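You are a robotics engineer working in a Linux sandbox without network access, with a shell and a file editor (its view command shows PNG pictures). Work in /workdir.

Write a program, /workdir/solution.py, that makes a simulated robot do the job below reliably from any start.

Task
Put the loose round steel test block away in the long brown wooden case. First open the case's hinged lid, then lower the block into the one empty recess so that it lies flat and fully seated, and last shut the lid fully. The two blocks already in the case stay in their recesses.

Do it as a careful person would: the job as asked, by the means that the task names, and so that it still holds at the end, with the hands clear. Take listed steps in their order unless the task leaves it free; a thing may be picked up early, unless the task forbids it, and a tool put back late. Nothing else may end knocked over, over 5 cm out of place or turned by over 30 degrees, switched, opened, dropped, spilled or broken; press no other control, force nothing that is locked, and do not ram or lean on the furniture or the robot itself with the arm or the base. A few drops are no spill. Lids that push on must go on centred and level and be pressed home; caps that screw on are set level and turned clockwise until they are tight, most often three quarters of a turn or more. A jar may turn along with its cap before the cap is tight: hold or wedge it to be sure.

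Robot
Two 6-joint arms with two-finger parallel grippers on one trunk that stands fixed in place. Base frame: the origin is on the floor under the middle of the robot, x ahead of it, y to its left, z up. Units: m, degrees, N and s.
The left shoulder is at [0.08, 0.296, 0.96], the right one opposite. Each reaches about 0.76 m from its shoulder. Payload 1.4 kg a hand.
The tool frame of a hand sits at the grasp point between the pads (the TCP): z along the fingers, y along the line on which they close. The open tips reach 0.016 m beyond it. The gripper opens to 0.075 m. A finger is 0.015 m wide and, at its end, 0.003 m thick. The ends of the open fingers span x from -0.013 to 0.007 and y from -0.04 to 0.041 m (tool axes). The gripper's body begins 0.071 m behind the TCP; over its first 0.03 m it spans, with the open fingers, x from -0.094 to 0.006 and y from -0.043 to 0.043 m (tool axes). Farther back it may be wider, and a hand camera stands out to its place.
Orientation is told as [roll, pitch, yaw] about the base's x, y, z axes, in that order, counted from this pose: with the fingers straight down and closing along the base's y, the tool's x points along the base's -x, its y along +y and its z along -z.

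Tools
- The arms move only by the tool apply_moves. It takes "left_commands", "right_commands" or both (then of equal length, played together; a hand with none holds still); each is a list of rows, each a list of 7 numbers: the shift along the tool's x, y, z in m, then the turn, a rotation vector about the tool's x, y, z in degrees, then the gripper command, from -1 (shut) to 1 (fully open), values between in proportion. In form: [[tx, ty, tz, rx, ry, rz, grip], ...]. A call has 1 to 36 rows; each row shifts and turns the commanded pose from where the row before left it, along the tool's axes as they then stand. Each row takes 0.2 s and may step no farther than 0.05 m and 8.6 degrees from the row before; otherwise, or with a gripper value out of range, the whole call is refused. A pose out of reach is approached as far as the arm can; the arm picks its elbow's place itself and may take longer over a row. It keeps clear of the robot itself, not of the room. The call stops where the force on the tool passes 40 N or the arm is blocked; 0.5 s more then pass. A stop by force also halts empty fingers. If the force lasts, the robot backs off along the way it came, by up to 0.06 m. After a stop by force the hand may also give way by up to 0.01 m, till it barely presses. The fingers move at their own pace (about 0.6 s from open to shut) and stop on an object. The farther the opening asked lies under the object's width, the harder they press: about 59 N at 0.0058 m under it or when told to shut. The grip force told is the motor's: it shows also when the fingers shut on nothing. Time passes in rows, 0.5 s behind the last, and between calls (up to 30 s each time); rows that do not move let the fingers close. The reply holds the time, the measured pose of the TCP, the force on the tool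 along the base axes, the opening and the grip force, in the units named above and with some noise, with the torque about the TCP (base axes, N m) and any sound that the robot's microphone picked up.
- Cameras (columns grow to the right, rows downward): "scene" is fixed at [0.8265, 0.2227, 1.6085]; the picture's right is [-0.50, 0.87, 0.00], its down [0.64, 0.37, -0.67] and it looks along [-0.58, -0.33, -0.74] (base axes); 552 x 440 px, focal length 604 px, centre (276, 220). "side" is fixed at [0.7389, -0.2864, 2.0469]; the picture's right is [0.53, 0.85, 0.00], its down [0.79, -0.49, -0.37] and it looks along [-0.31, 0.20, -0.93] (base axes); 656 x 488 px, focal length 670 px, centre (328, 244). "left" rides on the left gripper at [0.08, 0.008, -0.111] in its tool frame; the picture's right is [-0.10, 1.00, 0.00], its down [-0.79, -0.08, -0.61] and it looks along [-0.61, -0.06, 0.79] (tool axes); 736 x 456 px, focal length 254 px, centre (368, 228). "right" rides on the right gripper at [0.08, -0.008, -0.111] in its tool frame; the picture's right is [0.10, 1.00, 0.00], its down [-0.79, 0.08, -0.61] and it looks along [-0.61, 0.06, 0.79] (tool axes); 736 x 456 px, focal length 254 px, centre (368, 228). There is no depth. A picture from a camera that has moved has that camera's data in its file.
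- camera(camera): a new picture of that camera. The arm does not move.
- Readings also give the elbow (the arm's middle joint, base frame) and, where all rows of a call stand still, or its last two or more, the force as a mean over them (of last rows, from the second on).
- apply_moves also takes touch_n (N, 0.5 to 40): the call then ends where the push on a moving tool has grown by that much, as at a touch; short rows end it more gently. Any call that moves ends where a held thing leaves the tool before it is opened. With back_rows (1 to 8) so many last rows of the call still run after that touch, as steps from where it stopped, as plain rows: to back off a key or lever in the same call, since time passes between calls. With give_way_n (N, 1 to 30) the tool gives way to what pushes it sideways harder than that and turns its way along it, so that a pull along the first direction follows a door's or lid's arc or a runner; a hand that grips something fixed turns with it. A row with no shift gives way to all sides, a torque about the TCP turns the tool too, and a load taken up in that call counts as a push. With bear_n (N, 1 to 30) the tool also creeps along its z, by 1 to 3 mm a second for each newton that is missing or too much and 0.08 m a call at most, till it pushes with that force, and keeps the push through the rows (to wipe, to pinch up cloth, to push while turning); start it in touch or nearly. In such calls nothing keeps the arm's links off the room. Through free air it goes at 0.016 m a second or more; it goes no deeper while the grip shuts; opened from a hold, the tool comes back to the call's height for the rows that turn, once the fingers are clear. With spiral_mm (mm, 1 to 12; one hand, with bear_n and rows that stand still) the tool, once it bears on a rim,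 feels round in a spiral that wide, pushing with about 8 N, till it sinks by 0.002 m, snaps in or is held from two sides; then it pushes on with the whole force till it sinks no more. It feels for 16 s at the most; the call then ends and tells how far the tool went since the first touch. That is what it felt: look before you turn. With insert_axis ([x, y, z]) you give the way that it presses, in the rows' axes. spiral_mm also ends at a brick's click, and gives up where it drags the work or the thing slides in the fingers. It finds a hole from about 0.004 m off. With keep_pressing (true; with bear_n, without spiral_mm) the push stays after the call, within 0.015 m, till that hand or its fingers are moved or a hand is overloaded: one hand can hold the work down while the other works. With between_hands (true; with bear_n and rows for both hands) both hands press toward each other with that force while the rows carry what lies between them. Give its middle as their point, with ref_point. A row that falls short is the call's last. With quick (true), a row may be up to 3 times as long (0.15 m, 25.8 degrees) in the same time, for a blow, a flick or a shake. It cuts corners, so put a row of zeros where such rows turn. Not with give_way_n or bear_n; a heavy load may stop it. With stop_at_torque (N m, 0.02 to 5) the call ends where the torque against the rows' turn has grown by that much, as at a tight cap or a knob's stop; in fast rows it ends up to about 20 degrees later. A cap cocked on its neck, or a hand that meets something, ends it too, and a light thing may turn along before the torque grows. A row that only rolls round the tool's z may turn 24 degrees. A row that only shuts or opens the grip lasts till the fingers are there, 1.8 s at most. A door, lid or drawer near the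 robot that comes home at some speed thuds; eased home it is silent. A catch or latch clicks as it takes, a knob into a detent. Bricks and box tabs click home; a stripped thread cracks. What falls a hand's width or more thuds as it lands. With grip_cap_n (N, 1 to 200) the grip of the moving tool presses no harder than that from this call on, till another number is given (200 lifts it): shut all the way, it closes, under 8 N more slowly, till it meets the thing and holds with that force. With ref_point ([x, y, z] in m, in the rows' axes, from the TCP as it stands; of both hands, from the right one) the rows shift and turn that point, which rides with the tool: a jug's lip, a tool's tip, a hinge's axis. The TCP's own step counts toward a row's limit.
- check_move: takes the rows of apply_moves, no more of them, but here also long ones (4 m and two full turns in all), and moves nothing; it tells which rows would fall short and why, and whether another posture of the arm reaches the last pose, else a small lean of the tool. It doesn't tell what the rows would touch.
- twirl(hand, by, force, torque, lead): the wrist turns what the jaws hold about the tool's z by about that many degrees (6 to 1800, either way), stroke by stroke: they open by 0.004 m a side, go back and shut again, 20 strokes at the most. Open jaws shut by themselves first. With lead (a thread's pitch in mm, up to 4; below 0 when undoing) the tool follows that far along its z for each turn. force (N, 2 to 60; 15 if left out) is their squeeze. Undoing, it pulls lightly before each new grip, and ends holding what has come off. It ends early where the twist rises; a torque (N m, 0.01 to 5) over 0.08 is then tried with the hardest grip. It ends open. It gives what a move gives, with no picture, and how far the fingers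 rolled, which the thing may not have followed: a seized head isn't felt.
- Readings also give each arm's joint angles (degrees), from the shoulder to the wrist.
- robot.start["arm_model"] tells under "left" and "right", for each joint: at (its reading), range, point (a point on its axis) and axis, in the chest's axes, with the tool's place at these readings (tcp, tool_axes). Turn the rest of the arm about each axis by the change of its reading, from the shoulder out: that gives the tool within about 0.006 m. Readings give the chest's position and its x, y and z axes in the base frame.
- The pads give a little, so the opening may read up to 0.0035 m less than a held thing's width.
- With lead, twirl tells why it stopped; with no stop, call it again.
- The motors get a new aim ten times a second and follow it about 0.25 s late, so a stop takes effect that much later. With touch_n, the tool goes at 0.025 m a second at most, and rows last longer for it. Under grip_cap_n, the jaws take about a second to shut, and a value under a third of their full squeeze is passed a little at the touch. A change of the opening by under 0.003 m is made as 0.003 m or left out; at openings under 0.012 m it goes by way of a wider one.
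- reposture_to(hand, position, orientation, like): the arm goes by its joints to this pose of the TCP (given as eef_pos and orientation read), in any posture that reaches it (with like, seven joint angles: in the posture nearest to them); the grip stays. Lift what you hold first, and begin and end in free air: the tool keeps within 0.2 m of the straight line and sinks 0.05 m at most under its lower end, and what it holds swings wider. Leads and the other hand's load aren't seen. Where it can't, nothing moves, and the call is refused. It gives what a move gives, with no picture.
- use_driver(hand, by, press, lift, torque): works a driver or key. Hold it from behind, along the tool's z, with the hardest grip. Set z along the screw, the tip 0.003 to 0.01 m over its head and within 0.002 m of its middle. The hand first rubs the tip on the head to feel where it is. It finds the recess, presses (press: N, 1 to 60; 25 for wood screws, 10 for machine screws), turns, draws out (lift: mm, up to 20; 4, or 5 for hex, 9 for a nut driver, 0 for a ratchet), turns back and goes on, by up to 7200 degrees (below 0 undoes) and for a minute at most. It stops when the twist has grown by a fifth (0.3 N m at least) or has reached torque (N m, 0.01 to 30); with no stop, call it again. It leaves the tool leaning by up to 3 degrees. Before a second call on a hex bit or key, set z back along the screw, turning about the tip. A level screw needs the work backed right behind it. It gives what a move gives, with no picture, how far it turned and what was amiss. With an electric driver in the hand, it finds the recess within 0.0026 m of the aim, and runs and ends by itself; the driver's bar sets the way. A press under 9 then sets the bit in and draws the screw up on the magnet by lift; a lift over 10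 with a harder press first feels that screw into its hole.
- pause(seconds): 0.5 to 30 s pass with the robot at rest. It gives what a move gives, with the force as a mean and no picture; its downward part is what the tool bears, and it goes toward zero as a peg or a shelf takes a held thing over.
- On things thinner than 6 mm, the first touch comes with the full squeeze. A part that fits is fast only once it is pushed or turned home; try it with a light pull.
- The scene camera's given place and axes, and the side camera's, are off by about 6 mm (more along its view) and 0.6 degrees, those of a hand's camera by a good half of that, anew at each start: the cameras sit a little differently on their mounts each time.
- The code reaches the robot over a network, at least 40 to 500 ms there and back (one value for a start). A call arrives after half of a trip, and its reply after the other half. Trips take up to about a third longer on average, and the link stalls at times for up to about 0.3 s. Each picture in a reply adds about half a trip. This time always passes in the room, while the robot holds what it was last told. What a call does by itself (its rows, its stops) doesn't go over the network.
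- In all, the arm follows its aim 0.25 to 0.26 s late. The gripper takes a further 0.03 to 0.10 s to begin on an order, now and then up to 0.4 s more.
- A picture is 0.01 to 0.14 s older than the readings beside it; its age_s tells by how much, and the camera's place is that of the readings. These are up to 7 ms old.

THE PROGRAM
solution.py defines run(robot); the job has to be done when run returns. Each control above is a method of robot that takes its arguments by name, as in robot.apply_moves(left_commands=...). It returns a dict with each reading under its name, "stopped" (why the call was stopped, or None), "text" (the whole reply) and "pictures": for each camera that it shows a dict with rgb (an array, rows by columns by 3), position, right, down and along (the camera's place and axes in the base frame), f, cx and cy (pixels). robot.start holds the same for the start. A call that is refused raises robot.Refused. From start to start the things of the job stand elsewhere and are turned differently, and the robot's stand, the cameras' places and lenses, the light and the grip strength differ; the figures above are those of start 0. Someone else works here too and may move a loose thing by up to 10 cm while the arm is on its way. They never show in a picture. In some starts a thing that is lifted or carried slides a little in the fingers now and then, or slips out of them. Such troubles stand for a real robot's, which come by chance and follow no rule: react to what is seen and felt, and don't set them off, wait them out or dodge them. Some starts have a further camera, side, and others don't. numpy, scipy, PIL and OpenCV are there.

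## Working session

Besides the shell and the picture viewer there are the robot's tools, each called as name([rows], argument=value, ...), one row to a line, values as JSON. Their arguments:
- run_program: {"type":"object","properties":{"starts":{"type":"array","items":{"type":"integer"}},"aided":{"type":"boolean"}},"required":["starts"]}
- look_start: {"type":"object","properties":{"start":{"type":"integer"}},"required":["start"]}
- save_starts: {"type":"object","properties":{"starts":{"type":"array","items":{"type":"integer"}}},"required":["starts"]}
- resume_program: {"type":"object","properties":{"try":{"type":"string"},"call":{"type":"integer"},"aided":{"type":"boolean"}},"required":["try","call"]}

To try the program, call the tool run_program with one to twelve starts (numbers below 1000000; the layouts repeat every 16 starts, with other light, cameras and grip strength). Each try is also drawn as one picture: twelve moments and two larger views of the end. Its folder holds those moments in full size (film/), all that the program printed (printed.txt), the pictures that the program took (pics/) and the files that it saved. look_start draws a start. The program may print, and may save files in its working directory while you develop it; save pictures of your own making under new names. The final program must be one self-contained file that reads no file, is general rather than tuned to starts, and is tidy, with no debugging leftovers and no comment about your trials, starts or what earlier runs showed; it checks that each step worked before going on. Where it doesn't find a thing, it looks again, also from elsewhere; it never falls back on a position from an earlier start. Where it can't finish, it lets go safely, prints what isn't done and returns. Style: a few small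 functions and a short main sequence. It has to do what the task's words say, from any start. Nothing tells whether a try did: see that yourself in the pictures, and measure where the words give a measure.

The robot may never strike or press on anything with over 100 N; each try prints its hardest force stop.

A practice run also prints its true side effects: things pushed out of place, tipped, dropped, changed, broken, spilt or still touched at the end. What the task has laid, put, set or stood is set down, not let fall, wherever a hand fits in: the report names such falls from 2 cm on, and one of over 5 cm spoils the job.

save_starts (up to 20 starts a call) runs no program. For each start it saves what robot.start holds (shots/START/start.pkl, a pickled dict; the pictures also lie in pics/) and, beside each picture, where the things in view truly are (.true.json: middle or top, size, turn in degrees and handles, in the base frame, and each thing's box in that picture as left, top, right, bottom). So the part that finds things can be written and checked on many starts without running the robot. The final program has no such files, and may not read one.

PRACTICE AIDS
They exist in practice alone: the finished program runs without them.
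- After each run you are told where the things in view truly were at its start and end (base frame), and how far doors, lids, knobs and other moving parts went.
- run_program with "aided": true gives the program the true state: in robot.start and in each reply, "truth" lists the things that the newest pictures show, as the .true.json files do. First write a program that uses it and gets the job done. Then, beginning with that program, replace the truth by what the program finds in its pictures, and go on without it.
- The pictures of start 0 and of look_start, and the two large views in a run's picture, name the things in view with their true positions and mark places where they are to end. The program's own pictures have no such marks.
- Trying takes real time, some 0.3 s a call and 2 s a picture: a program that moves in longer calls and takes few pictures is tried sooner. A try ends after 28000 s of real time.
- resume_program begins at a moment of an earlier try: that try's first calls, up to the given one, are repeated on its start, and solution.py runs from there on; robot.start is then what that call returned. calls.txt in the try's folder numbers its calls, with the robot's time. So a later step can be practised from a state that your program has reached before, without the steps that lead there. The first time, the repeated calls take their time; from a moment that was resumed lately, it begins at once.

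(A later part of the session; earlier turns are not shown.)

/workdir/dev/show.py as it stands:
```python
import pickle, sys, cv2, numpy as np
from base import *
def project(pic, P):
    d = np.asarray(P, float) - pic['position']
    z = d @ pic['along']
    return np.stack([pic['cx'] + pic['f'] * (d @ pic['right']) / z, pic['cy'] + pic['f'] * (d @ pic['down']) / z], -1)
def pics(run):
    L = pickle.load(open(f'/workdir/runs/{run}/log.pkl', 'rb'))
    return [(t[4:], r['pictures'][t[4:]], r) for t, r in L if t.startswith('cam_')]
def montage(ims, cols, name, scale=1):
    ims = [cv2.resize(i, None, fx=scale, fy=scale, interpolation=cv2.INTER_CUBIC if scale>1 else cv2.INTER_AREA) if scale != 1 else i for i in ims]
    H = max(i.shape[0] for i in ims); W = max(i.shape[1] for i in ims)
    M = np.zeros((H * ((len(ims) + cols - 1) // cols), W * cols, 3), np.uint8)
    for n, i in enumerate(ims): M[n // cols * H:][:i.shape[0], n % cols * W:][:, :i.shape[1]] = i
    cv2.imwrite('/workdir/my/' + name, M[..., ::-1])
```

```bash
cd /workdir/src; cat p2_find.py p3_fit.py
```

```text
# ---------------------------------------------------------------- finding things

View = namedtuple('View', 'rgb pose focal centre')


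def view_of(picture):
    axes = np.array([picture['right'], picture['down'], picture['along']]).T
    return View(np.float32(picture['rgb']), frame(axes, np.array(picture['position'])), picture['f'],
                np.array([picture['cx'], picture['cy']]) - 0.5)


def project(view, points):
    local = apply(inv(view.pose), points)
    return view.focal * local[..., :2] / np.maximum(local[..., 2:], 1e-3) + view.centre


def sample(image, pixels):
    """The image's values at the pixels; NaN outside it."""
    flat = np.float32(np.clip(pixels, -9, 9999)).reshape(-1, pixels.shape[-2], 2)
    values = cv2.remap(np.float32(image), flat, None, cv2.INTER_LINEAR, borderValue=(np.nan,) * 4)
    return values.reshape(pixels.shape[:-1] + image.shape[2:])


def colours(view, blur=0.8):
    return cv2.GaussianBlur(view.rgb, (0, 0), blur) + 4


def wooden(view):
    red, green, blue = colours(view).transpose(2, 0, 1)
    return np.uint8((red - green > 0.06 * red) & (green - blue > 0.15 * green))


def average(values):
    return np.nan_to_num(values).mean(-1)


def ring(radius, height, count):
    return apply(frame(turn(z=np.arange(count) * 360 / count)), [radius, 0, height])


def rater(views, images, probes, judge):
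    """Rates places (x, y, yaw) by what `judge` makes of each image's values at the probes."""
    def rate(places):
        points = apply(on_bench(*np.transpose(places)), probes)
        return np.array([judge(sample(image, project(view, points))) for view, image in zip(views, images)])
    return rate


def search(rate, places, steps):
    """The x, y and yaw that rate best, and their rating in the picture that shows them best."""
    around = np.unique(grid(*[[-1, 0, 1]] * 3) * steps, axis=0)
    for shrink in (2, 3, 5, 8, 15, 15):
        scores = np.hstack([rate(some) for some in np.array_split(places, len(places) // 4000 + 1)])
        order = np.argsort(scores.sum(0))[-8:]
        best, places = places[order[-1]], (places[order, None] + around / shrink).reshape(-1, 3)
    return best, scores[:, order[-1]].max()


def contrast(values):
    """Mean difference between the first and second half of the probes, taken in pairs."""
    first, second = np.split(values, 2, -1)
    return average(first - second)


def find_tester(fixed, moving):
    """The tester's frame, from the edges of the bench and the tester's black parts."""
    front, right = grid([-0.19], np.linspace(-0.62, -0.02, 21), [0]), grid(np.linspace(-0.16, 0.2, 10), [-0.65], [0])
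    pairs = [np.stack([edge + inward, edge - inward], 1) for edge, inward in ((front, [0.014, 0, 0]), (right, [0, 0.014, 0]))]
    for black, gap in [(LEVER[-1], 0.024)] * 2 + [([-0.062, 0.115, 1.08], 0.035), ([-0.151, 0.115, 1.05], 0.02)]:
        pairs.append(black + np.stack([ring(gap, -BENCH, 6), ring(0.005, -BENCH, 6)], 1))
    probes = np.concatenate(pairs).transpose(1, 0, 2).reshape(-1, 3)
    on_edge = np.tile(np.arange(len(probes) // 2) < len(front) + len(right), 2)

    def judge(values):
        return contrast(np.clip(np.where(on_edge, values - 0.5, values - 0.25) / 0.3, 0, 1))

    places = grid(np.arange(0.4, 1.0, 0.02), np.arange(0.0, 0.6, 0.02), np.arange(-60, 61, 3))
    for views in (fixed + moving, fixed):
        reds = [colours(view, 1.5)[..., 0] for view in views]
        place, score = search(rater(views, [red / np.percentile(red, 85) for red in reds], probes, judge), places, [0.02, 0.02, 2])
        places = place + grid(*[np.arange(-3, 4)] * 3) * [0.008, 0.008, 1]
    return on_bench(*place, height=0), score


def wood_overlap(view, angle, places):
    """How well the wood of the case, drawn at each place, covers the wood in the picture."""
    cases, lid = on_bench(*places.T), lid_frame(angle)
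    parts = [(grid(*BASE.T), 1), *((recess + ring(RADIUS, THICK, 10), 0) for recess in RECESSES[1:]),
             (apply(lid, grid(*LID.T)), 1), (apply(lid, grid(*LABEL.T)), 0)]
    corners = [np.int32(np.clip(project(view, apply(cases, points)), -999, 1999) * 16) for points, _ in parts]
    label_shows = apply(inv(cases @ lid), view.pose[:3, 3])[:, 2] > LID[1, 2]
    wood, scores = wooden(view), []
    for i in range(len(places)):
        drawn = np.zeros_like(wood)
        for pixels, (_, shade) in zip(corners, parts if label_shows[i] else parts[:-1]):
            cv2.fillConvexPoly(drawn, cv2.convexHull(pixels[i]), shade, shift=4)
        scores.append(2 * cv2.countNonZero(drawn & wood) - cv2.countNonZero(drawn))
    return np.array(scores) / max(wood.sum(), 2000)


def find_case(views):
    """The case's frame, its lid's angle, the rating, and the views shifted so that each shows the case just there."""
    places = grid(np.arange(0.25, 0.85, 0.025), np.arange(-0.45, 0.45, 0.025), np.arange(0, 360, 20))
    near_wood = rater(views, map(wooden, views), ring(0.04, 0.02, 8), average)(places).sum(0)
    places, found = places[np.argsort(near_wood)[-1200:]], []
    for angle in (0.0, OPEN):
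        place, _ = search(lambda some: [wood_overlap(view, angle, some) for view in views], places, [0.025, 0.025, 20])
        own, scores = zip(*(search(lambda some: [wood_overlap(view, angle, some)], place[None], [0.025, 0.025, 6]) for view in views))
        found.append((sum(scores), angle, on_bench(*place), own, scores))
    _, angle, case, own, scores = max(found, key=lambda item: item[0])
    views = [view._replace(pose=case @ inv(on_bench(*place)) @ view.pose) if score > 0.3 else view
             for view, place, score in zip(views, own, scores)]
    if angle == 0:
        case = max(case, case @ ABOUT, key=lambda T: sum(brass(view, T, np.r_[ON_TAB, ON_HINGES]) for view in views))
    return case, angle, max(scores), views


def brass(view, case, probes):
    red, green, blue = colours(view).transpose(2, 0, 1)
    return average(sample(np.clip((green - blue - np.abs(red - green)) / green, 0, 0.3), project(view, apply(case, probes))))


def roundness(values):
    """High where the probes of `find_block` lie round a disc's rim, unless a black ring, like the magnifier's, surrounds it."""
    face, within, rim, without, collar, beyond, before, after = np.moveaxis(values.reshape(len(values), 8, -1, 3), 1, 0)
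    edge = np.ptp([within, rim, without], axis=0).max(-1) - np.abs(before - after).max(-1)
    black = ((np.minimum(face, beyond) - collar)[..., 1] > 0.3) & (collar[..., 0] - collar[..., 2] < 0.22)
    red, green, _ = np.moveaxis(face - beyond, -1, 0)
    apart = np.clip((np.abs(red - green) + 0.15 * np.abs(green)) / 0.06, 0, 1)
    wood = face[..., 0] - face[..., 2] > 0.35
    return average(np.clip((edge - 0.02) / 0.06, 0, 1) * ~black) * (1 - average(black)) * np.sqrt(average(apart * (1 - 0.7 * wood)))


def find_block(views, feet, doubt):
    """The block's frame and its rating, among the given places of its foot, less the doubt about each."""
    rings = [ring(radius, THICK, 24) for radius in (0.024, 0.029, FACE, 0.034, 0.04, 0.05)]
    probes = np.concatenate(rings + [rings[2] @ turn(z=by) for by in (-4.5, 4.5)])
    rate = rater(views, [np.log(colours(view, 0.7)) for view in views], probes, roundness)
    scores = np.hstack([rate(some) for some in np.array_split(np.insert(feet, 2, 0, axis=1), 30)])
    scores = scores.max(0) + 0.15 * (np.median(scores, 0) - scores.max(0)) - doubt
    return frame(at=feet[scores.argmax()]), scores.max()

# ---------------------------------------------------------------- fitting outlines

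def rounded(box, bevel):
    directions = unit(np.delete(grid(*[[-1, 0, 1]] * 3), 13, 0))
    return (grid(*(box + [[bevel], [-bevel]]).T)[:, None] + bevel * directions).reshape(-1, 3)


def finger_parts(opening, sections, margin=0.0):
    """Both fingers between the given cross-sections (z, front edge's x, thickness)."""
    return [np.concatenate([grid([front - margin, 0.006 + margin], [-margin, thick + margin], [z + margin])
                            for z, front, thick in sections]) * [1, side, 1] + [0, side * opening / 2, 0]
            for side in (-1, 1)]


def outline(eye, parts, screens, marks=()):
    """Place, direction and outward normal of points on the outline of convex parts, and of marks, unless hidden."""
    cones, edges = [], list(marks)
    for corners in [*parts, *screens]:
        hull = ConvexHull(np.r_[[eye], corners])
        sides = (hull.simplices == 0).any(1)
        cones.append(hull.equations[sides])
        ends = hull.points[np.sort(hull.simplices[sides])[:, 1:]] if len(cones) <= len(parts) else []
        for (a, b), plane in zip(ends, cones[-1]):
            count = round(norm(unit(a - eye) - unit(b - eye)) / 0.012)
            edges += [(a + (b - a) * (i + 0.5) / count, unit(b - a), plane[:3]) for i in range(count)]
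    edges = np.reshape(edges, (-1, 3, 3))
    for planes in cones:
        edges = edges[(edges[:, 0] @ planes[:, :3].T + planes[:, 3]).max(1) > -1e-6]
    return edges


def case_outline(eye, screens, angle):
    lid = lid_frame(angle)
    edges = outline(eye, [rounded(BASE, 0.0025), apply(lid, rounded(LID, 0.0025))], screens)
    if apply(inv(lid), eye)[2] > LID[1, 2] + 0.03:
        edges = np.r_[edges, outline(eye, [apply(lid, grid(*LABEL.T))], screens) * [[1], [1], [-1]]]
    return edges


def block_outline(eye, screens):
    out = ring(1, 0, 96)
    return outline(eye, [], screens, np.stack([FACE * out + THICK * UP, np.cross(UP, out), out], 1))


def woodiness(view):
    red, green, _ = colours(view).transpose(2, 0, 1)
    return (red - green) / 8


def edge_strength(image, pixels, normals):
    step = np.nan_to_num(sample(image, pixels - normals) - sample(image, pixels + normals))
    return step if image.ndim == 2 else norm(step, axis=-1)


def pixel_outline(view, shape, T, screens):
    """Points of the shape's outline that the picture shows: in its own frame, as pixels, and their normals there."""
    edges = shape(apply(inv(T), view.pose[:3, 3]), [apply(inv(T), part) for part in screens])
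    pixels, along, out = (project(view, apply(T, edges[:, 0] + 1e-3 * d)) for d in (0, edges[:, 1], edges[:, 2]))
    normals = unit(along - pixels + 1e-9)[:, ::-1] * [1, -1]
    normals *= np.sign(dot(normals, out - pixels))[:, None]
    seen = ((pixels > 3) & (pixels < np.array(view.rgb.shape[1::-1]) - 4)).all(1)
    return edges[seen, 0], pixels[seen], normals[seen]


def nudged(view, T, change):
    """T shifted and turned, along the camera's axes, about a point near the fingertips."""
    pivot = np.array([0, 0, 0.14])
    return view.pose @ frame(spin(change[..., 3:]), pivot + change[..., :3], pivot) @ inv(view.pose) @ T


def snap(view, image, shape, guess, slack, screens, change):
    """Draws the outline of the nudged guess onto the nearest edges; returns the pose and the share found."""
    for width in (9, 6, 4, 3, 3):
        points, pixels, normals = pixel_outline(view, shape, nudged(view, guess, change), screens)
        if len(points) < 20:
            return guess, 0.0
        steps = np.arange(-width, width + 0.1, 0.5)
        strength = edge_strength(image, pixels[:, None] + steps[:, None] * normals[:, None], normals[:, None])
        best = (strength * np.exp(-2 * (steps / width) ** 2)).argmax(1)[:, None]
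        peak = np.take_along_axis(strength, best, 1)
        crest = np.maximum(strength - 0.6 * peak, 1e-9) * (np.abs(steps - steps[best]) <= 2)
        found = dot(pixels, normals) + crest @ steps / crest.sum(1)
        for _ in range(3):
            poses = nudged(view, guess, change + np.eye(7, 6, -1) * slack / 100)
            now, *nearby = dot(project(view, apply(poses, points)), normals)
            J = (nearby - now) * 100
            weight = (peak[:, 0] > 0.7) / (1 + (5 * (found - now) / width) ** 2) ** 2 / (0.5 * width) ** 2
            change = change + slack * np.linalg.solve(J * weight @ J.T + np.eye(6), J * weight @ (found - now) - change / slack)
    return nudged(view, guess, change), np.mean(np.clip(peak[:, 0] - 0.3, 0, 1) * (np.abs(found - now) < 1.3))


def fit(view, image, shape, guess, slack, screens=()):
    """Moves a shape from the guessed pose till its outline lies on the image's edges.

    `slack` says how far the guess may be off, in shift and in turn. Returns the pose and the share of the outline found."""
    points, _, normals = pixel_outline(view, shape, guess, screens)
    if len(points) < 20:
        return guess, 0.0
    some, slack, sideways, starts = slice(0, None, len(points) // 100 + 1), np.repeat(slack, 3), np.linspace(-2.5, 2.5, 29), []
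    for depth, tilt in grid(np.linspace(-2.4, 2.4, 9), np.linspace(-2, 2, 5)):
        changes = grid(sideways, sideways, [depth], [tilt], [0], [0]) * slack
        pixels = project(view, apply(nudged(view, guess, changes), points[some]))
        support = np.clip(edge_strength(image, pixels, 2 * normals[some]), -2, 3).sum(1)
        starts.append((support.max(), changes[support.argmax()]))
    starts.sort(key=lambda start: start[0])
    return max((snap(view, image, shape, guess, slack, screens, change) for _, change in starts[-6:]), key=lambda end: end[1])
```

```bash
cd /workdir/src; cat p4_arm.py p5_plan.py
```

```text
class Arm(Chain):
    """One arm and its camera. Poses are true ones: what the camera shows corrects the motors' readings."""

    def __init__(self, robot, side):
        super().__init__(robot.start, side)
        self.robot, self.side, self.grip, self.mishaps = robot, side, 1.0, 0
        self.note(robot.start)
        self.aim, self.way = self.read, np.zeros(6)
        self.shift, self.twist = np.zeros(3), np.eye(3)
        view = view_of(robot.start['pictures'][side])
        self.lens, self.lens_errors = inv(self.read) @ view.pose, []
        self.calibrate(view)
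        self.home = frame(DOWN, np.r_[self.point[0, :2] + [0.14, 0], 0.99])

    def note(self, reply):
        self.read = frame(turn(*reply[self.side + '_orientation']) @ DOWN, np.array(reply[self.side + '_eef_pos']))
        self.width = reply[self.side + '_grip_width']

    def tool(self):
        return frame(self.twist @ self.read[:3, :3], self.read[:3, 3] + self.shift)

    def joints_for(self, T):
        return self.joints(frame(self.twist.T @ T[..., :3, :3], T[..., :3, 3] - self.shift))

    def send(self, rows, **options):
        for first in range(0, len(rows), 36):
            reply = self.robot.apply_moves(**{self.side + '_commands': rows[first:first + 36]}, **options)
            self.note(reply)
            if reply['stopped'] or 'out of reach' in reply['text']:
                self.aim, self.way = self.read, np.zeros(6)
                if reply['stopped']:
                    self.mishaps += 'left the tool' not in reply['stopped']
                    raise Trouble(reply['stopped'])
                return

    def drive(self, goals, stride):
        """Runs the joints through the goals, taking up a joint's dead band wherever it turns round."""
        q = self.joints(self.read)
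        lag, aims = np.clip(self.joints(self.aim) - q, -3, 3), []
        for goal in goals:
            moves = np.abs(goal - q) > 0.08
            way = np.where(moves, np.sign(goal - q), self.way)
            lag, self.way = lag + PLAY * (way - self.way), way
            aims += [q + lag, np.where(moves, goal, q) + lag]
            q = aims[-1] - lag
        rows = []
        for aim in self.pose(np.clip(aims, self.low + 0.5, self.high - 0.5)):
            step = inv(self.aim) @ aim
            count = int(np.ceil(max(norm(step[:3, 3]) / stride, norm(rotvec(step)) / 7) - 0.01))
            for i in range(count):
                part = rotvec(step) / count
                rows.append([*map(float, np.r_[spin(-i * part) @ step[:3, 3] / count, part]), self.grip])
            self.aim = aim if count else self.aim
        self.send(rows)

    def move(self, goal, within=0.0015):
        """A short straight move, repeated till the readings show the goal."""
        for _ in range(4):
            step = inv(self.tool()) @ goal
            if norm(apply(step, PAD) - PAD) < within and norm(rotvec(step)) < 1.5:
                break
            shares = np.linspace(0, 1, int(norm(step[:3, 3]) / 0.02) + 2)[1:, None]
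            self.drive(self.joints_for(self.tool() @ frame(spin(shares * rotvec(step)), shares * step[:3, 3])), 0.012)

    def check_at(self, goal, within):
        if norm(apply(self.tool(), PAD) - apply(goal, PAD)) > within:
            self.mishaps += 1
            raise Trouble(f'the {self.side} hand did not get there')

    def sweep(self, goal):
        """A move that is straight in the joints."""
        q = self.joints(self.read)
        self.drive(np.linspace(q, goal, int(np.abs(goal - q).max() / 4) + 2)[1:], 0.035)

    def open(self, opening, force=200):
        self.grip = 2 * opening / SPAN - 1
        self.send([[0, 0, 0, 0, 0, 0, self.grip]], grip_cap_n=force)

    def calibrate(self, view):
        """Measures how the camera sits on its mount from where the fingertips show."""
        view = view._replace(pose=self.lens)
        tips, rest = finger_parts(self.width, FINGER[:2]), finger_parts(self.width, FINGER[1:], 0.0003)
        darkness = -np.log(colours(view)[..., 0]) / 0.15
        T, share = fit(view, darkness, lambda eye, _: outline(eye, tips, rest), np.eye(4), (0.005, 0.3))
        if share > 0.85:
            self.lens_errors.append(apply(T, PAD) - PAD)

    def look(self):
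        view = view_of(self.robot.camera(camera=self.side)['pictures'][self.side])
        if self.grip > 0 and len(self.lens_errors) < 5:
            self.calibrate(view)
        error = np.median(self.lens_errors, 0) if self.lens_errors else np.zeros(3)
        return view._replace(pose=self.tool() @ frame(at=-error) @ self.lens)

    def screens(self):
        parts = [*finger_parts(self.width, FINGER[:2], 0.002), *finger_parts(self.width, FINGER[1:], 0.002), grid(*PALM.T)]
        return [apply(self.tool(), part) for part in parts]

    def correct(self, known, seen):
        """Corrects the readings so that a thing seen at one pose comes to lie at its known pose."""
        tool = known @ inv(seen) @ self.tool()
        self.shift, self.twist = tool[:3, 3] - self.read[:3, 3], tool[:3, :3] @ self.read[:3, :3].T

# ---------------------------------------------------------------- planning

def plan_route(arm, goal, boxes):
    """Poses from here to the goal and their ease: the joints' straight way, bowed by random trials."""
    line = arm.pose(np.linspace(arm.joints(arm.tool()), arm.joints(goal), 25))
    waves = np.sin(np.pi * np.outer(np.linspace(0, 1, 25), [1, 2, 3])) / [1, 2, 3]
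    random, bow = np.random.default_rng(0), np.zeros((1, 3, 3))
    for size in np.geomspace(0.1, 0.005, 16):
        bows = np.r_[bow, bow + random.normal(0, size, (24, 3, 3))]
        routes = frame(at=waves @ bows) @ line
        ease = arm.ease(routes, boxes, passing=True)
        best = (np.exp(-4 * ease).mean(1) + 0.3 * norm(bows, axis=(1, 2))).argmin()
        bow = bows[best, None]
    return routes[best], ease[best]


def pinch(angle, gap, flip, tilt, skew):
    """Poses in the case's frame that hold the lid's tab by its ends, or stand `gap` above; and how well they hold it.

    The tab turns between the very tips of the fingers, whose corners have to clear the lid's front."""
    lid, attack = lid_frame(angle), np.radians(tilt + angle)
    R = spin(skew[..., None] * lid[..., :3, 1]) @ turn(x=tilt) @ turn(z=90 + flip) @ DOWN
    inward = np.einsum('...ij,...i', R, lid[..., :3, 1])
    out = np.minimum(TAB[1], LID[0, 1] - 0.001 - (inward @ (FINGERTIP - TIP).T).max(-1))
    stagger = TAB_WIDTH / 2 * np.sin(np.radians(np.abs(skew)))
    at = apply(lid, vector(0, out, TAB[2] - stagger * np.cos(attack))[..., None, :])[..., 0, :]
    hold = np.minimum(2 - np.abs(stagger * np.sin(attack)) / 0.004, (out + 0.064) / 0.004)
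    return frame(R, at + vector(0, -0.6 * np.minimum(gap, NEAR), gap), TIP), np.where(gap > 0, 2, hold)


def plan_swing(arm, case, boxes):
    """The roomiest stations (arguments of `pinch`) from above the shut lid to above the open one, with cost and ease."""
    angles, gaps = np.r_[0, 0, np.linspace(0, OPEN, 12), OPEN, OPEN], np.r_[HOVER, NEAR, np.zeros(12), NEAR, HOVER]
    styles = grid([0, 180], np.arange(-75, 86, 5), np.arange(-24, 25, 6))
    T, hold = pinch(angles, gaps, *styles.T[..., None])
    ease = np.minimum(hold, arm.ease(case @ T, boxes + [(case, BASE), (case @ lid_frame(angles), LID)], 0.045))
    twist = np.interp(styles[:, 1:2] + angles, [0, 50, 140, 155, 185], [0.2, 0, 0, 0.06, 0.5]) + np.abs(styles) @ [[1e-4], [0], [1 / 150]]
    costs = np.exp(np.where(gaps == HOVER, 1, 0) - 3 * ease) + 1000 * (ease < 0.1) + twist * (gaps == 0)
    change = np.abs(styles[:, None] - styles)
    jumps = change ** 2 @ [0, 2e-4, 6e-4] + 1e6 * (change > [0, 15, 6]).any(-1)
    total, routes = costs[:, 0], np.arange(len(styles))[:, None]
    for cost in costs.T[1:]:
        before = (total + jumps).argmin(1)
        total, routes = (total + jumps).min(1) + cost, np.c_[routes[before], np.arange(len(styles))]
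    route = routes[total.argmin()]
    return total.min() + 2 * arm.mishaps, np.c_[angles, gaps, styles[route]], ease[route, np.arange(len(route))]


def raised(T, height):
    return frame(at=height * UP) @ T


def best_grasps(bench, arm, feet, angle):
    """For each tilt of the hand and each place where the block may stand: the roomiest grasp and its ease."""
    tilts, headings = np.array([0, 10, 20, 30, 35, 40, 45, 50])[:, None, None], np.arange(0, 360, 10)
    height = 0.0015 + 0.01 * np.sin(np.radians(tilts + 45))
    T = frame(turn(y=-tilts, z=headings) @ DOWN, feet[:, None] + height[..., None] * UP, PAD)
    boxes = bench.boxes(arm, angle)
    tips = apply(inv(bench.case) @ T, PAD + grid([-0.007, 0.007], [-0.039, 0.039], [0]))
    gaps = [norm((tips - recess)[..., :2], axis=-1) - RADIUS for recess in bench.taken()]
    gap = np.min([np.abs(box_distance(np.eye(4), WALLS, tips)) - 0.003, *gaps], axis=(0, -1))
    ease = np.min([arm.ease(T, boxes, 0.07), arm.ease(raised(T, LIFT), boxes), 0.2 + gap / 0.008], axis=0)
    best = ease.argmax(2)[..., None]
    return np.take_along_axis(T, best[..., None, None], 2)[:, :, 0], np.minimum(ease.max(2), 1) - tilts[..., 0] / 500


Carry = namedtuple('Carry', 'ease arm pick place goal')


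def plan_carries(bench, foot, goals, angle):
    """For each goal, the roomiest way to carry the block there from `foot`, level, with the lid at that angle."""
    options = []
    for arm in bench.arms:
        for T, ease in zip(*best_grasps(bench, arm, np.r_[[foot], goals], angle)):
            options.append([Carry(min(ease[0], ease[i]) - 0.1 * arm.mishaps, arm, T[0], T[i], goal) for i, goal in enumerate(goals, 1)])
    return [max(ways, key=lambda way: way.ease) for ways in zip(*options)]


def plan_carry(bench, angle):
    """The block's next trip, with the lid at that angle: into the recess, or to a free spot from which that is easier."""
    foot, recess = bench.block[:3, 3], apply(bench.case, bench.recess)
    ways = plan_carries(bench, foot, [recess], OPEN) if angle else []
    if not ways or ways[0].ease < 0.5:
        spots = bench.spots(0.04, 0.06)
        spots = spots[(box_distance(bench.case, BASE, spots) > 0.07) & (norm(spots - foot, axis=1) > 0.04)]
        spots = spots[np.argsort(norm(spots - foot, axis=1))[:48:2]]
        for there, onward in zip(plan_carries(bench, foot, spots, angle), plan_carries(bench, recess, spots, OPEN)):
            ways.append(there._replace(ease=min(there.ease, onward.ease) - 0.1 - 0.5 * norm(there.goal - foot)))
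    return max(ways, key=lambda way: way.ease)
```

```bash
cd /workdir/src; cat p6_job.py dbg.py; cat brief.py rep.py
```

```text
# ---------------------------------------------------------------- the job

class Bench:
    """The robot's arms and what is known of the things in front of them."""

    def __init__(self, robot):
        self.robot, self.arms = robot, [Arm(robot, side) for side in ('right', 'left')]
        self.tester = self.case = self.angle = self.block = None
        self.recess, self.seated, self.tries, self.misses = RECESSES[0], False, 0, []

    def boxes(self, arm, angle=None):
        """What the arm has to keep off; with the lid's angle, the case too."""
        boxes = [(self.tester, box) for box in TESTER] + [(np.eye(4), box) for box in TRUNK]
        boxes += [(frame(at=other.home[:3, 3]), PARKED) for other in self.arms if other is not arm]
        return boxes if angle is None else boxes + [(self.case, BASE), (self.case @ lid_frame(angle), LID)]

    def taken(self):
        return RECESSES[(RECESSES != self.recess).any(1)]

    def spots(self, step, margin):
        """Places on the free part of the bench, at least `margin` from its edges and the tester."""
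        return apply(self.tester, grid(np.arange(margin - 0.19, 0.25, step), np.arange(margin - 0.65, -margin, step), [BENCH]))


def travel(bench, arm, goal):
    """Takes the hand to the goal by a free way."""
    route, ease = plan_route(arm, goal, bench.boxes(arm, bench.angle))
    if ease.min() < min(ease[0], ease[-1], ROOMY) - 0.25:
        arm.mishaps += 1
        raise Trouble(f'no free way for the {arm.side} arm')
    arm.drive(arm.joints_for(route[1:]), 0.03)
    arm.check_at(goal, 0.04)


def holds_block(arm):
    return arm.grip < 0 and abs(arm.width - 2 * RADIUS) < 0.006


def set_down(arm, pose):
    """Lowers the block toward the pose, no farther than till it is borne, and lets go."""
    for height in np.arange(0, (arm.tool() - pose)[2, 3] - 0.002, 0.004)[::-1]:
        arm.drive(arm.joints_for(raised(pose, height)[None]), 0.002)
        if (arm.tool() - pose)[2, 3] > height + 0.007:
            break
    arm.open(0.071)


def withdraw(bench):
    """Lets go, lifts the hands clear and parks them."""
    for arm in bench.arms:
        if holds_block(arm):
            set_down(arm, raised(arm.tool(), BENCH - 0.02 - arm.tool()[2, 3]))
        if arm.grip < 0:
            arm.open(0.05)
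        if norm((arm.read - arm.home)[:3, 3]) > 0.06:
            arm.move(raised(arm.tool(), np.clip(BENCH + 0.08 - arm.tool()[2, 3], 0, HOVER)), within=0.009)
            arm.drive(arm.joints_for(plan_route(arm, arm.home, bench.boxes(arm, bench.angle))[0][1:]), 0.03)


def draw_in(arm):
    """Parks an arm before the bench is known: first toward its shoulder, then round."""
    now, home = arm.joints(arm.read), arm.joints(arm.home)
    arm.sweep(np.r_[now[0], home[1:5], now[5]])
    arm.sweep(home)


def look_from(bench, place):
    goal = frame(turn(y=-20) @ DOWN, place)
    arm = max(bench.arms, key=lambda arm: arm.ease(goal, bench.boxes(arm)))
    travel(bench, arm, goal)
    view = arm.look()
    withdraw(bench)
    return view


def locate(bench, views):
    """Finds the case and the loose block in the views; returns the poorer of their ratings."""
    case, angle, case_score, views = find_case(views)
    if case_score < 0.4:
        return 0.0
    if angle == 0 and bench.case is not None and case[:3, 1] @ bench.case[:3, 1] < 0:
        case = case @ ABOUT
    bench.case, bench.angle = case, angle
    if bench.seated:
        return case_score + 0.15
    feet = bench.spots(0.002, 0.005)
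    feet[box_distance(case, BASE, feet) < 0.01] += bench.recess * UP
    doubt = 1.0 * (norm(feet[:, None] - apply(case, bench.taken()), axis=-1).min(1) < 0.03)
    for miss in bench.misses:
        doubt += 0.08 * (norm(feet - miss, axis=1) < 0.02)
    bench.block, block_score = find_block(views, feet, doubt)
    if block_score < 0.45:
        bench.block = None
    return min(case_score + 0.15, block_score)


def survey(bench):
    """Looks over the bench with the fixed cameras, and with the hands' cameras where a doubt is left."""
    names = [name for name in bench.robot.start['pictures'] if name not in ('left', 'right')]
    views = [view_of(bench.robot.camera(camera=name)['pictures'][name]) for name in names]
    if bench.tester is None:
        bench.tester, score = find_tester(views, [arm.look() for arm in bench.arms])
    score = locate(bench, views)
    for place in VANTAGES:
        if score < 0.72:
            views.append(look_from(bench, place))
            score = locate(bench, views)
    if score == 0:
        raise Trouble('the case is not to be seen')


def sight_case(bench, arm, angle, slack):
    view = arm.look()
    seen, share = fit(view, woodiness(view), lambda *args: case_outline(*args, angle), bench.case, slack, arm.screens())
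    if share < 0.4:
        raise Trouble('the case does not show as expected')
    arm.correct(bench.case, seen)
    return view._replace(pose=bench.case @ inv(seen) @ view.pose)


def sight_block(view, arm, guess, slack):
    seen, share = fit(view, np.log(colours(view)) / 0.1, block_outline, guess, slack, arm.screens())
    if share < 0.6:
        raise Trouble('the block does not show as expected')
    return seen


def swing_lid(bench, angle):
    """Pinches the lid's tab by its ends and carries it round, open or shut."""
    plans = [(*plan_swing(arm, bench.case, bench.boxes(arm)), arm) for arm in bench.arms]
    _, stations, ease, arm = min(plans, key=lambda plan: plan[0])
    if ease.min() < 0.1:
        raise Trouble("no arm can work the lid's tab")
    stations = stations if angle else stations[::-1]

    def at(stage):
        return bench.case @ pinch(*(np.interp(stage, np.arange(len(column)), column) for column in stations.T))[0]

    arm.open(0.05)
    travel(bench, arm, at(0))
    for stage, slack in ((1, ROUGH), (2, FINE), (2, FINE)):
        view = sight_case(bench, arm, bench.angle, slack)
        arm.move(at(stage), within=0.001)
    arm.open(0, force=14)
    if abs(arm.width - TAB_WIDTH) > 0.005:
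        if angle and brass(view, bench.case, ON_TAB) < brass(view, bench.case, ON_TAB + [0.04, 0, 0]) + 0.03:
            bench.case = bench.case @ ABOUT
        raise Trouble("the fingers missed the lid's tab")
    arm.drive(arm.joints_for(at(np.r_[2.5:11.5:0.5, 11.5:12.5 if angle else 13.05:0.1])), 0.012)
    bench.angle = angle
    arm.open(0.045)
    for stage in (14, 15):
        arm.move(at(stage), within=0.01)


def pick_up(bench, arm, grasp):
    """Closes in on the block by sight, grips it by its rim and lifts it."""
    arm.open(SPAN)
    travel(bench, arm, raised(grasp, HOVER))
    bench.misses.append(bench.block[:3, 3])
    for height, slack in ((0.025, ROUGH), (0, FINE)):
        arm.correct(bench.block, sight_block(arm.look(), arm, bench.block, slack))
        arm.move(raised(grasp, height))
    bench.misses.clear()
    arm.check_at(grasp, 0.005)
    arm.open(0)
    if not holds_block(arm):
        raise Trouble('the fingers missed the block')
    arm.move(raised(grasp, LIFT), within=0.01)


def carry_block(bench, way):
    """Carries the block as planned; one that is put into the recess is checked there."""
    arm, to_recess = way.arm, box_distance(bench.case, BASE, way.goal) < 0
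    pick_up(bench, arm, way.pick)
    try:
        travel(bench, arm, raised(way.place, LIFT))
        for height, slack in ((0.025, ROUGH), (0.012, FINE)) if to_recess else ():
            sight_case(bench, arm, OPEN, slack)
            arm.move(raised(way.place, height), within=0.001)
    except Trouble:
        if holds_block(arm):
            travel(bench, arm, raised(way.pick, LIFT))
        raise
    set_down(arm, raised(way.place, -0.001 if to_recess else -0.03))
    arm.move(raised(way.place, HOVER), within=0.02)
    if to_recess:
        view = sight_case(bench, arm, OPEN, FINE)
        eye, top = view.pose[:3, 3], apply(sight_block(view, arm, frame(at=way.goal), (0.006, 1.2)), THICK * UP)
        foot = eye + (top - eye) * (way.goal[2] + THICK - eye[2]) / (top - eye)[2] - THICK * UP
        bench.tries += 1
        bench.seated = norm(foot - way.goal) < 0.003 + 0.0015 * bench.tries
        note('seated', bench.seated, (foot - way.goal) @ bench.case[:3, :3] * 1000)


def advance(bench):
    """Takes the next step that the state of the case and the block calls for."""
    if bench.seated:
        return swing_lid(bench, 0)
    if bench.block is None and bench.angle:
        raise Trouble('the block is not to be seen')
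    way = None if bench.block is None else plan_carry(bench, OPEN)
    if way and way.ease < 0.15 and box_distance(bench.case, BASE, bench.block[:3, 3]) > RADIUS:
        clear_of_lid = plan_carry(bench, 0)
        if clear_of_lid.ease > way.ease + 0.1:
            return swing_lid(bench, 0) if bench.angle else carry_block(bench, clear_of_lid)
    if not bench.angle:
        return swing_lid(bench, OPEN)
    if way.ease < -0.1:
        raise Trouble('no arm can take the block')
    return carry_block(bench, way)


def run(robot):
    bench = Bench(robot)
    for arm in bench.arms:
        draw_in(arm)
    for _ in range(12):
        try:
            withdraw(bench)
            survey(bench)
            if bench.seated and not bench.angle:
                return
            advance(bench)
        except Trouble as trouble:
            print(trouble); note('TROUBLE', trouble)
    withdraw(bench)
    print('Not done')


import pickle
LOG = []
NOSIDE = False
class Spy:
    def __init__(self, robot):
        self._r = robot; self.start = robot.start; self.Refused = robot.Refused; self.last = robot.start
        if NOSIDE: self.start['pictures'].pop('side', None)
        LOG.append(('start', robot.start))
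    def __getattr__(self, name):
        def call(**k):
            r = getattr(self._r, name)(**k)
            if name == 'camera':
                r['reading'] = self.last; LOG.append(('cam_' + k['camera'], r))
            else:
                self.last = r; r['args'] = k; LOG.append((name, r))
                extra = [l for l in r['text'].split('\n') if not l.startswith(('time', 'left_', 'right_', 'chest')) and 'joints allow' not in l]
                if extra or r['stopped']: note('   !!', r['time'], r['stopped'], extra)
            return r
        return call
def note(*a):
    LOG.append(('note', ' '.join(str(x) for x in a)))
_fit = fit
def fit(view, image, shape, guess, slack, screens=()):
    T, share = _fit(view, image, shape, guess, slack, screens)
    if len(screens):
        eye = apply(inv(T), view.pose[:3, 3]); E = shape(eye, [apply(inv(T), p) for p in screens])
        p = apply(view.pose, [0, -0.01, 0.15])
        LOG.append(('fit', dict(kind='case' if image.ndim == 2 else 'block', share=share, n=len(E), px=project(view, apply(T, E[:, 0])) if len(E) else np.zeros((0, 2)),
                    d=(apply(T @ inv(guess), p) - p) * 1000 if image.ndim == 2 else (T - guess)[:3, 3] * 1000, r=rotvec(T @ inv(guess)), T=T, guess=guess, view=tuple(view._replace(rgb=None)), screens=screens, slack=slack)))
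    return T, share
def _wrap(name, show):
    f = globals()[name]
    def g(*a, **k):
        r = f(*a, **k); note(name, *show(a, r)); return r
    globals()[name] = g
def _xy(T): return np.r_[T[:2, 3] * 1000, rotvec(T)[2]].round(1)
_wrap('find_tester', lambda a, r: (_xy(r[0]), round(float(r[1]), 2)))
_wrap('find_case', lambda a, r: (_xy(r[0]), r[1], round(float(r[2]), 2)))
_wrap('brass', lambda a, r: (len(a[2]), round(float(r), 2)))
_wrap('find_block', lambda a, r: (_xy(r[0]), round(float(r[1]), 2)))
_wrap('plan_route', lambda a, r: (a[0].side, np.round([r[1][0], r[1].min(), r[1][-1]], 2)))
_wrap('plan_carry', lambda a, r: (r.arm.side, round(r.ease, 2), r.goal * 1000, 'tilt', round(np.degrees(np.arccos(-r.pick[2, 2])))))
_wrap('plan_swing', lambda a, r: (a[0].side, round(r[0], 2), round(r[2].min(), 2)))
_move, _open = Arm.move, Arm.open
def move(self, goal, *a, **k):
    n = len(LOG); _move(self, goal, *a, **k)
    note('  move', len(LOG) - n, 'err', (apply(self.tool(), PAD) - apply(goal, PAD)) * 1000, rotvec(self.tool() @ inv(goal)), 'F', self.robot.last[self.side + '_ft_force'])
def open_(self, *a, **k):
    _open(self, *a, **k); note('  grip', self.width, self.robot.last[self.side + '_grasp_force'])
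Arm.move, Arm.open = move, open_
_run = run
def run(robot):
    np.set_printoptions(suppress=True, precision=1, linewidth=200)
    spy = Spy(robot)
    try: _run(spy)
    finally:
        print('t', spy.last['time']); pickle.dump(LOG, open('log.pkl', 'wb'))
import sys,re,glob; from rep import *
for run in sorted(glob.glob(f'/workdir/runs/{sys.argv[1]}_start*'),key=lambda p:int(p.split('start')[1])):
    out=[]; n=-1
    for k,r in log(run.split('/')[-1]):
        if k.startswith('cam_'): n+=1
        if k=='fit' and r['share']<(0.55 if r['kind']=='case' else 0.75) and r['slack']!=(0.005,0.3): out.append(f"#{n}{r['kind'][0]}{r['share']:.2f}")
        if k!='note': continue
        if r.startswith('seated'): out.append(f'#{n} '+re.sub(r'\s+',' ',r[7:]))
        elif r.startswith('TROUBLE'): out.append(f'#{n} T:'+('LEFT' if 'left the tool' in r else r[8:40]))
        elif r.startswith('plan_carry'): w=r.split(); out.append(f'carry {w[1][0]} {w[2]} t{w[-1]}'+(' relay' if '800.' in r.split(']')[0][-6:] else ''))
        elif r.startswith('plan_swing') and 'S' in sys.argv: out.append(r[11:])
        elif r.startswith('find_block') and float(r.split()[-1])<0.72: out.append('blk'+r.split()[-1])
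        elif r.startswith('find_tester'): out.append('tst'+r.split()[-1])
        elif '!!' in r: out+= [f'#{n}'+w for w in ('thud','reach','leant','force') if w in r]
    print(run.split('start')[1],':',' | '.join(out))
import sys,glob,pickle,cv2,numpy as np
from collections import namedtuple
sys.path.insert(0,'/workdir/dev')
from show import montage
View = namedtuple('View', 'rgb pose focal centre')
class U(pickle.Unpickler):
    def find_class(s,m,n): return View if n=='View' else super().find_class(m,n)
def log(run):
    run=sorted(glob.glob(f'/workdir/runs/*{run}'))[-1]
    return U(open(run+'/log.pkl','rb')).load()
if __name__=='__main__':
  np.set_printoptions(suppress=True,precision=1,linewidth=200)
  L=log(sys.argv[1]); ims=[]; n=0; quiet='q' in sys.argv[2:]
  for k,r in L:
    if k=='note' and not (quiet and r.startswith('  move')): print(r)
    elif k.startswith('cam_'): ims.append(r['pictures'][k[4:]]['rgb'].copy()); cv2.putText(ims[-1],str(len(ims)-1),(5,30),0,1,(255,255,0),2)
    elif k=='fit' and ims and r['slack']!=(0.005,0.3):
        print(f" fit#{len(ims)-1} {r['kind']} {r['share']:.2f} n{r['n']}",r['d'],r['r'])
        for p in r['px']:
            if np.abs(p).max()<5000: cv2.circle(ims[-1],tuple(np.int32(p+.5)),1,(255,0,0) if r['kind']=='case' else (0,0,255),-1)
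  sel=[int(a) for a in sys.argv[2:] if a.isdigit()]
  montage([ims[i] for i in sel] if sel else ims,min(len(sel),3) if sel else 5,'rep.png',(1 if len(sel)<7 else .66) if sel else 0.5)
```

View /workdir/start0/pics/000_scene.png

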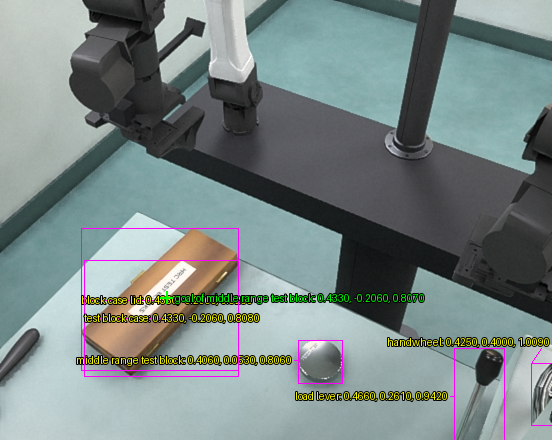

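```bash
cd /workdir/src; cat common.py data.py t_sw.py t_carry.py t_case.py t_track.py fits.py zoom.py; python3 rep.py 019_start10 q | head -20; ls ../runs | tail -12
```

```text
import sys, time, glob, pickle; sys.path.insert(0,'/workdir/dev')
for f in sorted(glob.glob('/workdir/src/p[0-9]_*.py')): exec(compile(open(f).read(), f, 'exec'))
from lay import load
from show import montage, pics
np.set_printoptions(suppress=True, linewidth=250, precision=1)
def truth(s):
    d,T=load(s); c=T['test block case']; case=on_bench(*c['centre'][:2],c['yaw']); b=np.r_[T['middle range test block']['centre'][:2],0.8]
    T0=load(s%16)[1]
    tester=on_bench(*T0['load lever']['pivot'][:2],0,0) if 'load lever' in T0 else on_bench(0.825,0.195,-45,0)
    return d,case,b,tester
def diff(A,B):
    return np.r_[(A[:2,3]-B[:2,3])*1000, rotvec(A@inv(B))[2]]
def readpose(r,side): return frame(turn(*r[side+'_orientation'])@DOWN, np.array(r[side+'_eef_pos']))
def overlay(view,shape,T,screens=(),k=2,col=(255,0,0),im=None):
    if im is None: im=cv2.resize(np.uint8(view.rgb),None,fx=k,fy=k,interpolation=cv2.INTER_CUBIC)
    E=shape(apply(inv(T),view.pose[:3,3]),[apply(inv(T),p) for p in screens])
    for p in (project(view,apply(T,E[:,0]))+0.5)*k:
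        if np.abs(p).max()<5000: cv2.circle(im,tuple(np.int32(p)),1,col,-1)
    return im
exec(open('common.py').read())
from rep import log
def surveys(run):
    out=[]
    for k,r in log(run):
        if k=='cam_scene': out.append([view_of(r['pictures']['scene'])])
        if k=='cam_side': out[-1].append(view_of(r['pictures']['side']))
    return out
exec(open('t_plan.py').read().split('for s in range')[0])
for s in map(int,sys.argv[1:]):
    d,case,b,tester=truth(s); t=time.time(); r=R(); r.start=d
    W=B(); W.case,W.tester=case,tester; W.arms=[Arm(r,x) for x in ('right','left')]
    (c,st,e),arm=min(((plan_swing(a,case,W.boxes(a)),a) for a in W.arms),key=lambda p:p[0][0])
    f=lambda v:' '.join(str(int(round(x))) for x in v)
    print(s,arm.side[0],round(c,2),int(st[0,2]),'|',f(st[:,3]),'|',f(st[:,4]) if st[:,4].any() else '','|',f(e*10),round(time.time()-t))
exec(open('common.py').read())
class R: pass
for s in map(int,sys.argv[1:]):
    d,case,b,tester=truth(s); t=time.time(); r=R(); r.start=d
    W=Bench(r); W.case,W.tester,W.block,W.angle=case,tester,frame(at=b),OPEN
    c=plan_carry(W,OPEN); t=time.time()-t
    a=c.arm; e1=plan_route(a,raised(c.pick,HOVER),W.boxes(a,OPEN))[1] if 0 else 0
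    a.read=a.home; e1=plan_route(a,raised(c.pick,HOVER),W.boxes(a,OPEN))[1]
    a.read=raised(c.pick,LIFT); ro,e2=plan_route(a,raised(c.place,LIFT),W.boxes(a,OPEN))
    print(s,a.side,round(c.ease,2),'goal',c.goal*1000,'tilt',round(np.degrees(np.arccos(-c.pick[2,2]))),'routes %.2f %.2f|%.2f %.2f %.2f'%(e1.min(),e1[-1],e2[0],e2.min(),e2[-1]),'top %.0f'%((apply(ro,PAD)[:,2].max()-.8115)*1000),round(t,1))
exec(open('data.py').read())
half=int(sys.argv[1]); items=[]
for s in (0,2,3,4,5,7,9,10,13,14):
    S=surveys(f'018_start{s}'); items+=[(s,0,S[0],None),(s,OPEN,S[1],None)]
    if s in (2,3,5,9): items.append((s,OPEN,S[-1],{2:(.486,-.129),3:(.502,-.011),5:(.637,.016),9:(.517,-.147)}[s]))
for s in range(16,56):
    P=load(s)[0]['pictures']; items.append((s,0,[view_of(P[n]) for n in ('scene','side') if n in P],None))
st=[]
class W: pass
for s,ang,V,at in items[half::2]:
    _,case,b,tester=truth(s)
    if at: b=np.r_[at,.807]
    for v in (V,V[:1])[:len(V)]:
        t=time.time(); c,a,sc,vs=find_case(v); d=diff(c,case); t=time.time()-t
        br=[sum(brass(x,T,np.r_[ON_TAB,ON_HINGES]) for x in vs) for T in (c,c@ABOUT)]
        feet=apply(tester,grid(np.arange(-.18,.25,.002),np.arange(-.64,-.01,.002),[BENCH]))
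        feet[:,2]+=0.007*(box_distance(c,BASE,feet)<0.01)
        doubt=1.0*(norm(feet[:,None]-apply(c,RECESSES[1:]),axis=-1).min(1)<0.03)
        t2=time.time(); B,q=find_block(vs,feet,doubt); e=(apply(inv(c),B[:3,3])-apply(inv(case),b))*1000
        st.append([sc,br[0]-br[1] if not a else .2,norm(d[:2]),abs(d[2]),q,norm(e),t,time.time()-t2])
        if a!=ang or norm(d[:2])>22 or abs(d[2])>3 or st[-1][1]<0.03 or sc<0.55 or q<0.68 or norm(e)>9 or at: print(s,len(v),ang,a,d,e,np.round(st[-1],2).tolist()[:5:4],round(st[-1][1],2))
np.set_printoptions(precision=2); print(np.percentile(st,[0,50,100],axis=0))
exec(open('common.py').read())
from rep import log
L=log(sys.argv[1]); side=sys.argv[2]; st=L[0][1]; ch=Chain(st,side)
aim=readpose(st,side); prev=None
np.set_printoptions(precision=2)
for k,r in L:
    if k!='apply_moves' or side+'_commands' not in r['args']: continue
    for row in r['args'][side+'_commands']: aim=aim@frame(spin(row[3:6]),np.array(row[:3]))
    rd=readpose(r,side)
    if r['stopped']: aim=rd
    q=ch.joints(rd)
    print(r['time'],len(r['args'][side+'_commands']),'dq',q-(prev if prev is not None else q),'lag',ch.joints(aim)-q, np.round(r[side+'_ft_force']))
    prev=q
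print(q)
exec(open('common.py').read())
from rep import log
def fits(run):
    out=[]; n=-1
    for k,r in log(run):
        if k.startswith('cam_'): n+=1; rgb=np.float32(r['pictures'][k[4:]]['rgb'])
        if k=='fit' and r['slack']!=(0.005,0.3): r['n']=n; r['view']=View(rgb,*r['view'][1:]); r['run']=run; out.append(r)
    return out
def crop(r,T,txt,k=3):
    px=pixel_outline(r['view'],block_outline,T,r['screens'])[1]
    c=np.int32(px.mean(0)); x0,y0=max(c[0]-75,0),max(c[1]-45,0)
    im=cv2.resize(np.uint8(r['view'].rgb[y0:y0+90,x0:x0+150]),None,fx=k,fy=k,interpolation=cv2.INTER_CUBIC)
    for p in (px-[x0,y0]+.5)*k: cv2.circle(im,tuple(np.int32(p)),1,(0,0,255),-1)
    cv2.putText(im,txt,(5,20),0,.6,(255,255,0),2); return im
exec(open('common.py').read())
from rep import log
L=log(sys.argv[1]); sel=list(map(int,sys.argv[2:])); ims=[]; n=-1
for k,r in L:
    if k.startswith('cam_'): n+=1; rgb=r['pictures'][k[4:]]['rgb']
    if k=='fit' and n in sel and r['kind']=='block':
        c=np.int32(r['px'].mean(0)); x0,y0=max(c[0]-90,0),max(c[1]-50,0)
        im=cv2.resize(rgb[y0:y0+100,x0:x0+180],None,fx=4,fy=4,interpolation=cv2.INTER_CUBIC)
        for p in (r['px']-[x0,y0]+.5)*4: cv2.circle(im,tuple(np.int32(p)),1,(0,0,255),-1)
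        cv2.putText(im,str(n),(5,30),0,1,(255,255,0),2); ims.append(im)
montage(ims,2,'rep.png',1)
find_tester [534.7 233.3  -0.2] 0.77
brass 19 0.21
brass 19 0.19
brass 19 0.05
brass 19 0.05
find_case [ 539.2 -114.    23.8] 0.0 0.89
find_block [443.1  62.6   0. ] 0.8
plan_carry right 0.92 [ 539.2 -114.   807. ] tilt 40
plan_swing right 1004.58 0.1
plan_swing left 2008.26 -0.48
TROUBLE no arm can work the lid's tab
brass 19 0.05
brass 19 0.06
brass 19 0.21
brass 19 0.19
find_case [ 540.8 -112.5   23.3] 0.0 0.89
find_block [445.1  64.6   0. ] 0.79
plan_carry right 0.92 [ 540.8 -112.5  807. ] tilt 40
plan_swing right 1011.75 -0.39
plan_swing left 2008.27 -0.48
018_start4
018_start5
018_start7
018_start9
019_start0
019_start10
019_start13
019_start14
019_start2
019_start3
019_start5
019_start7
```

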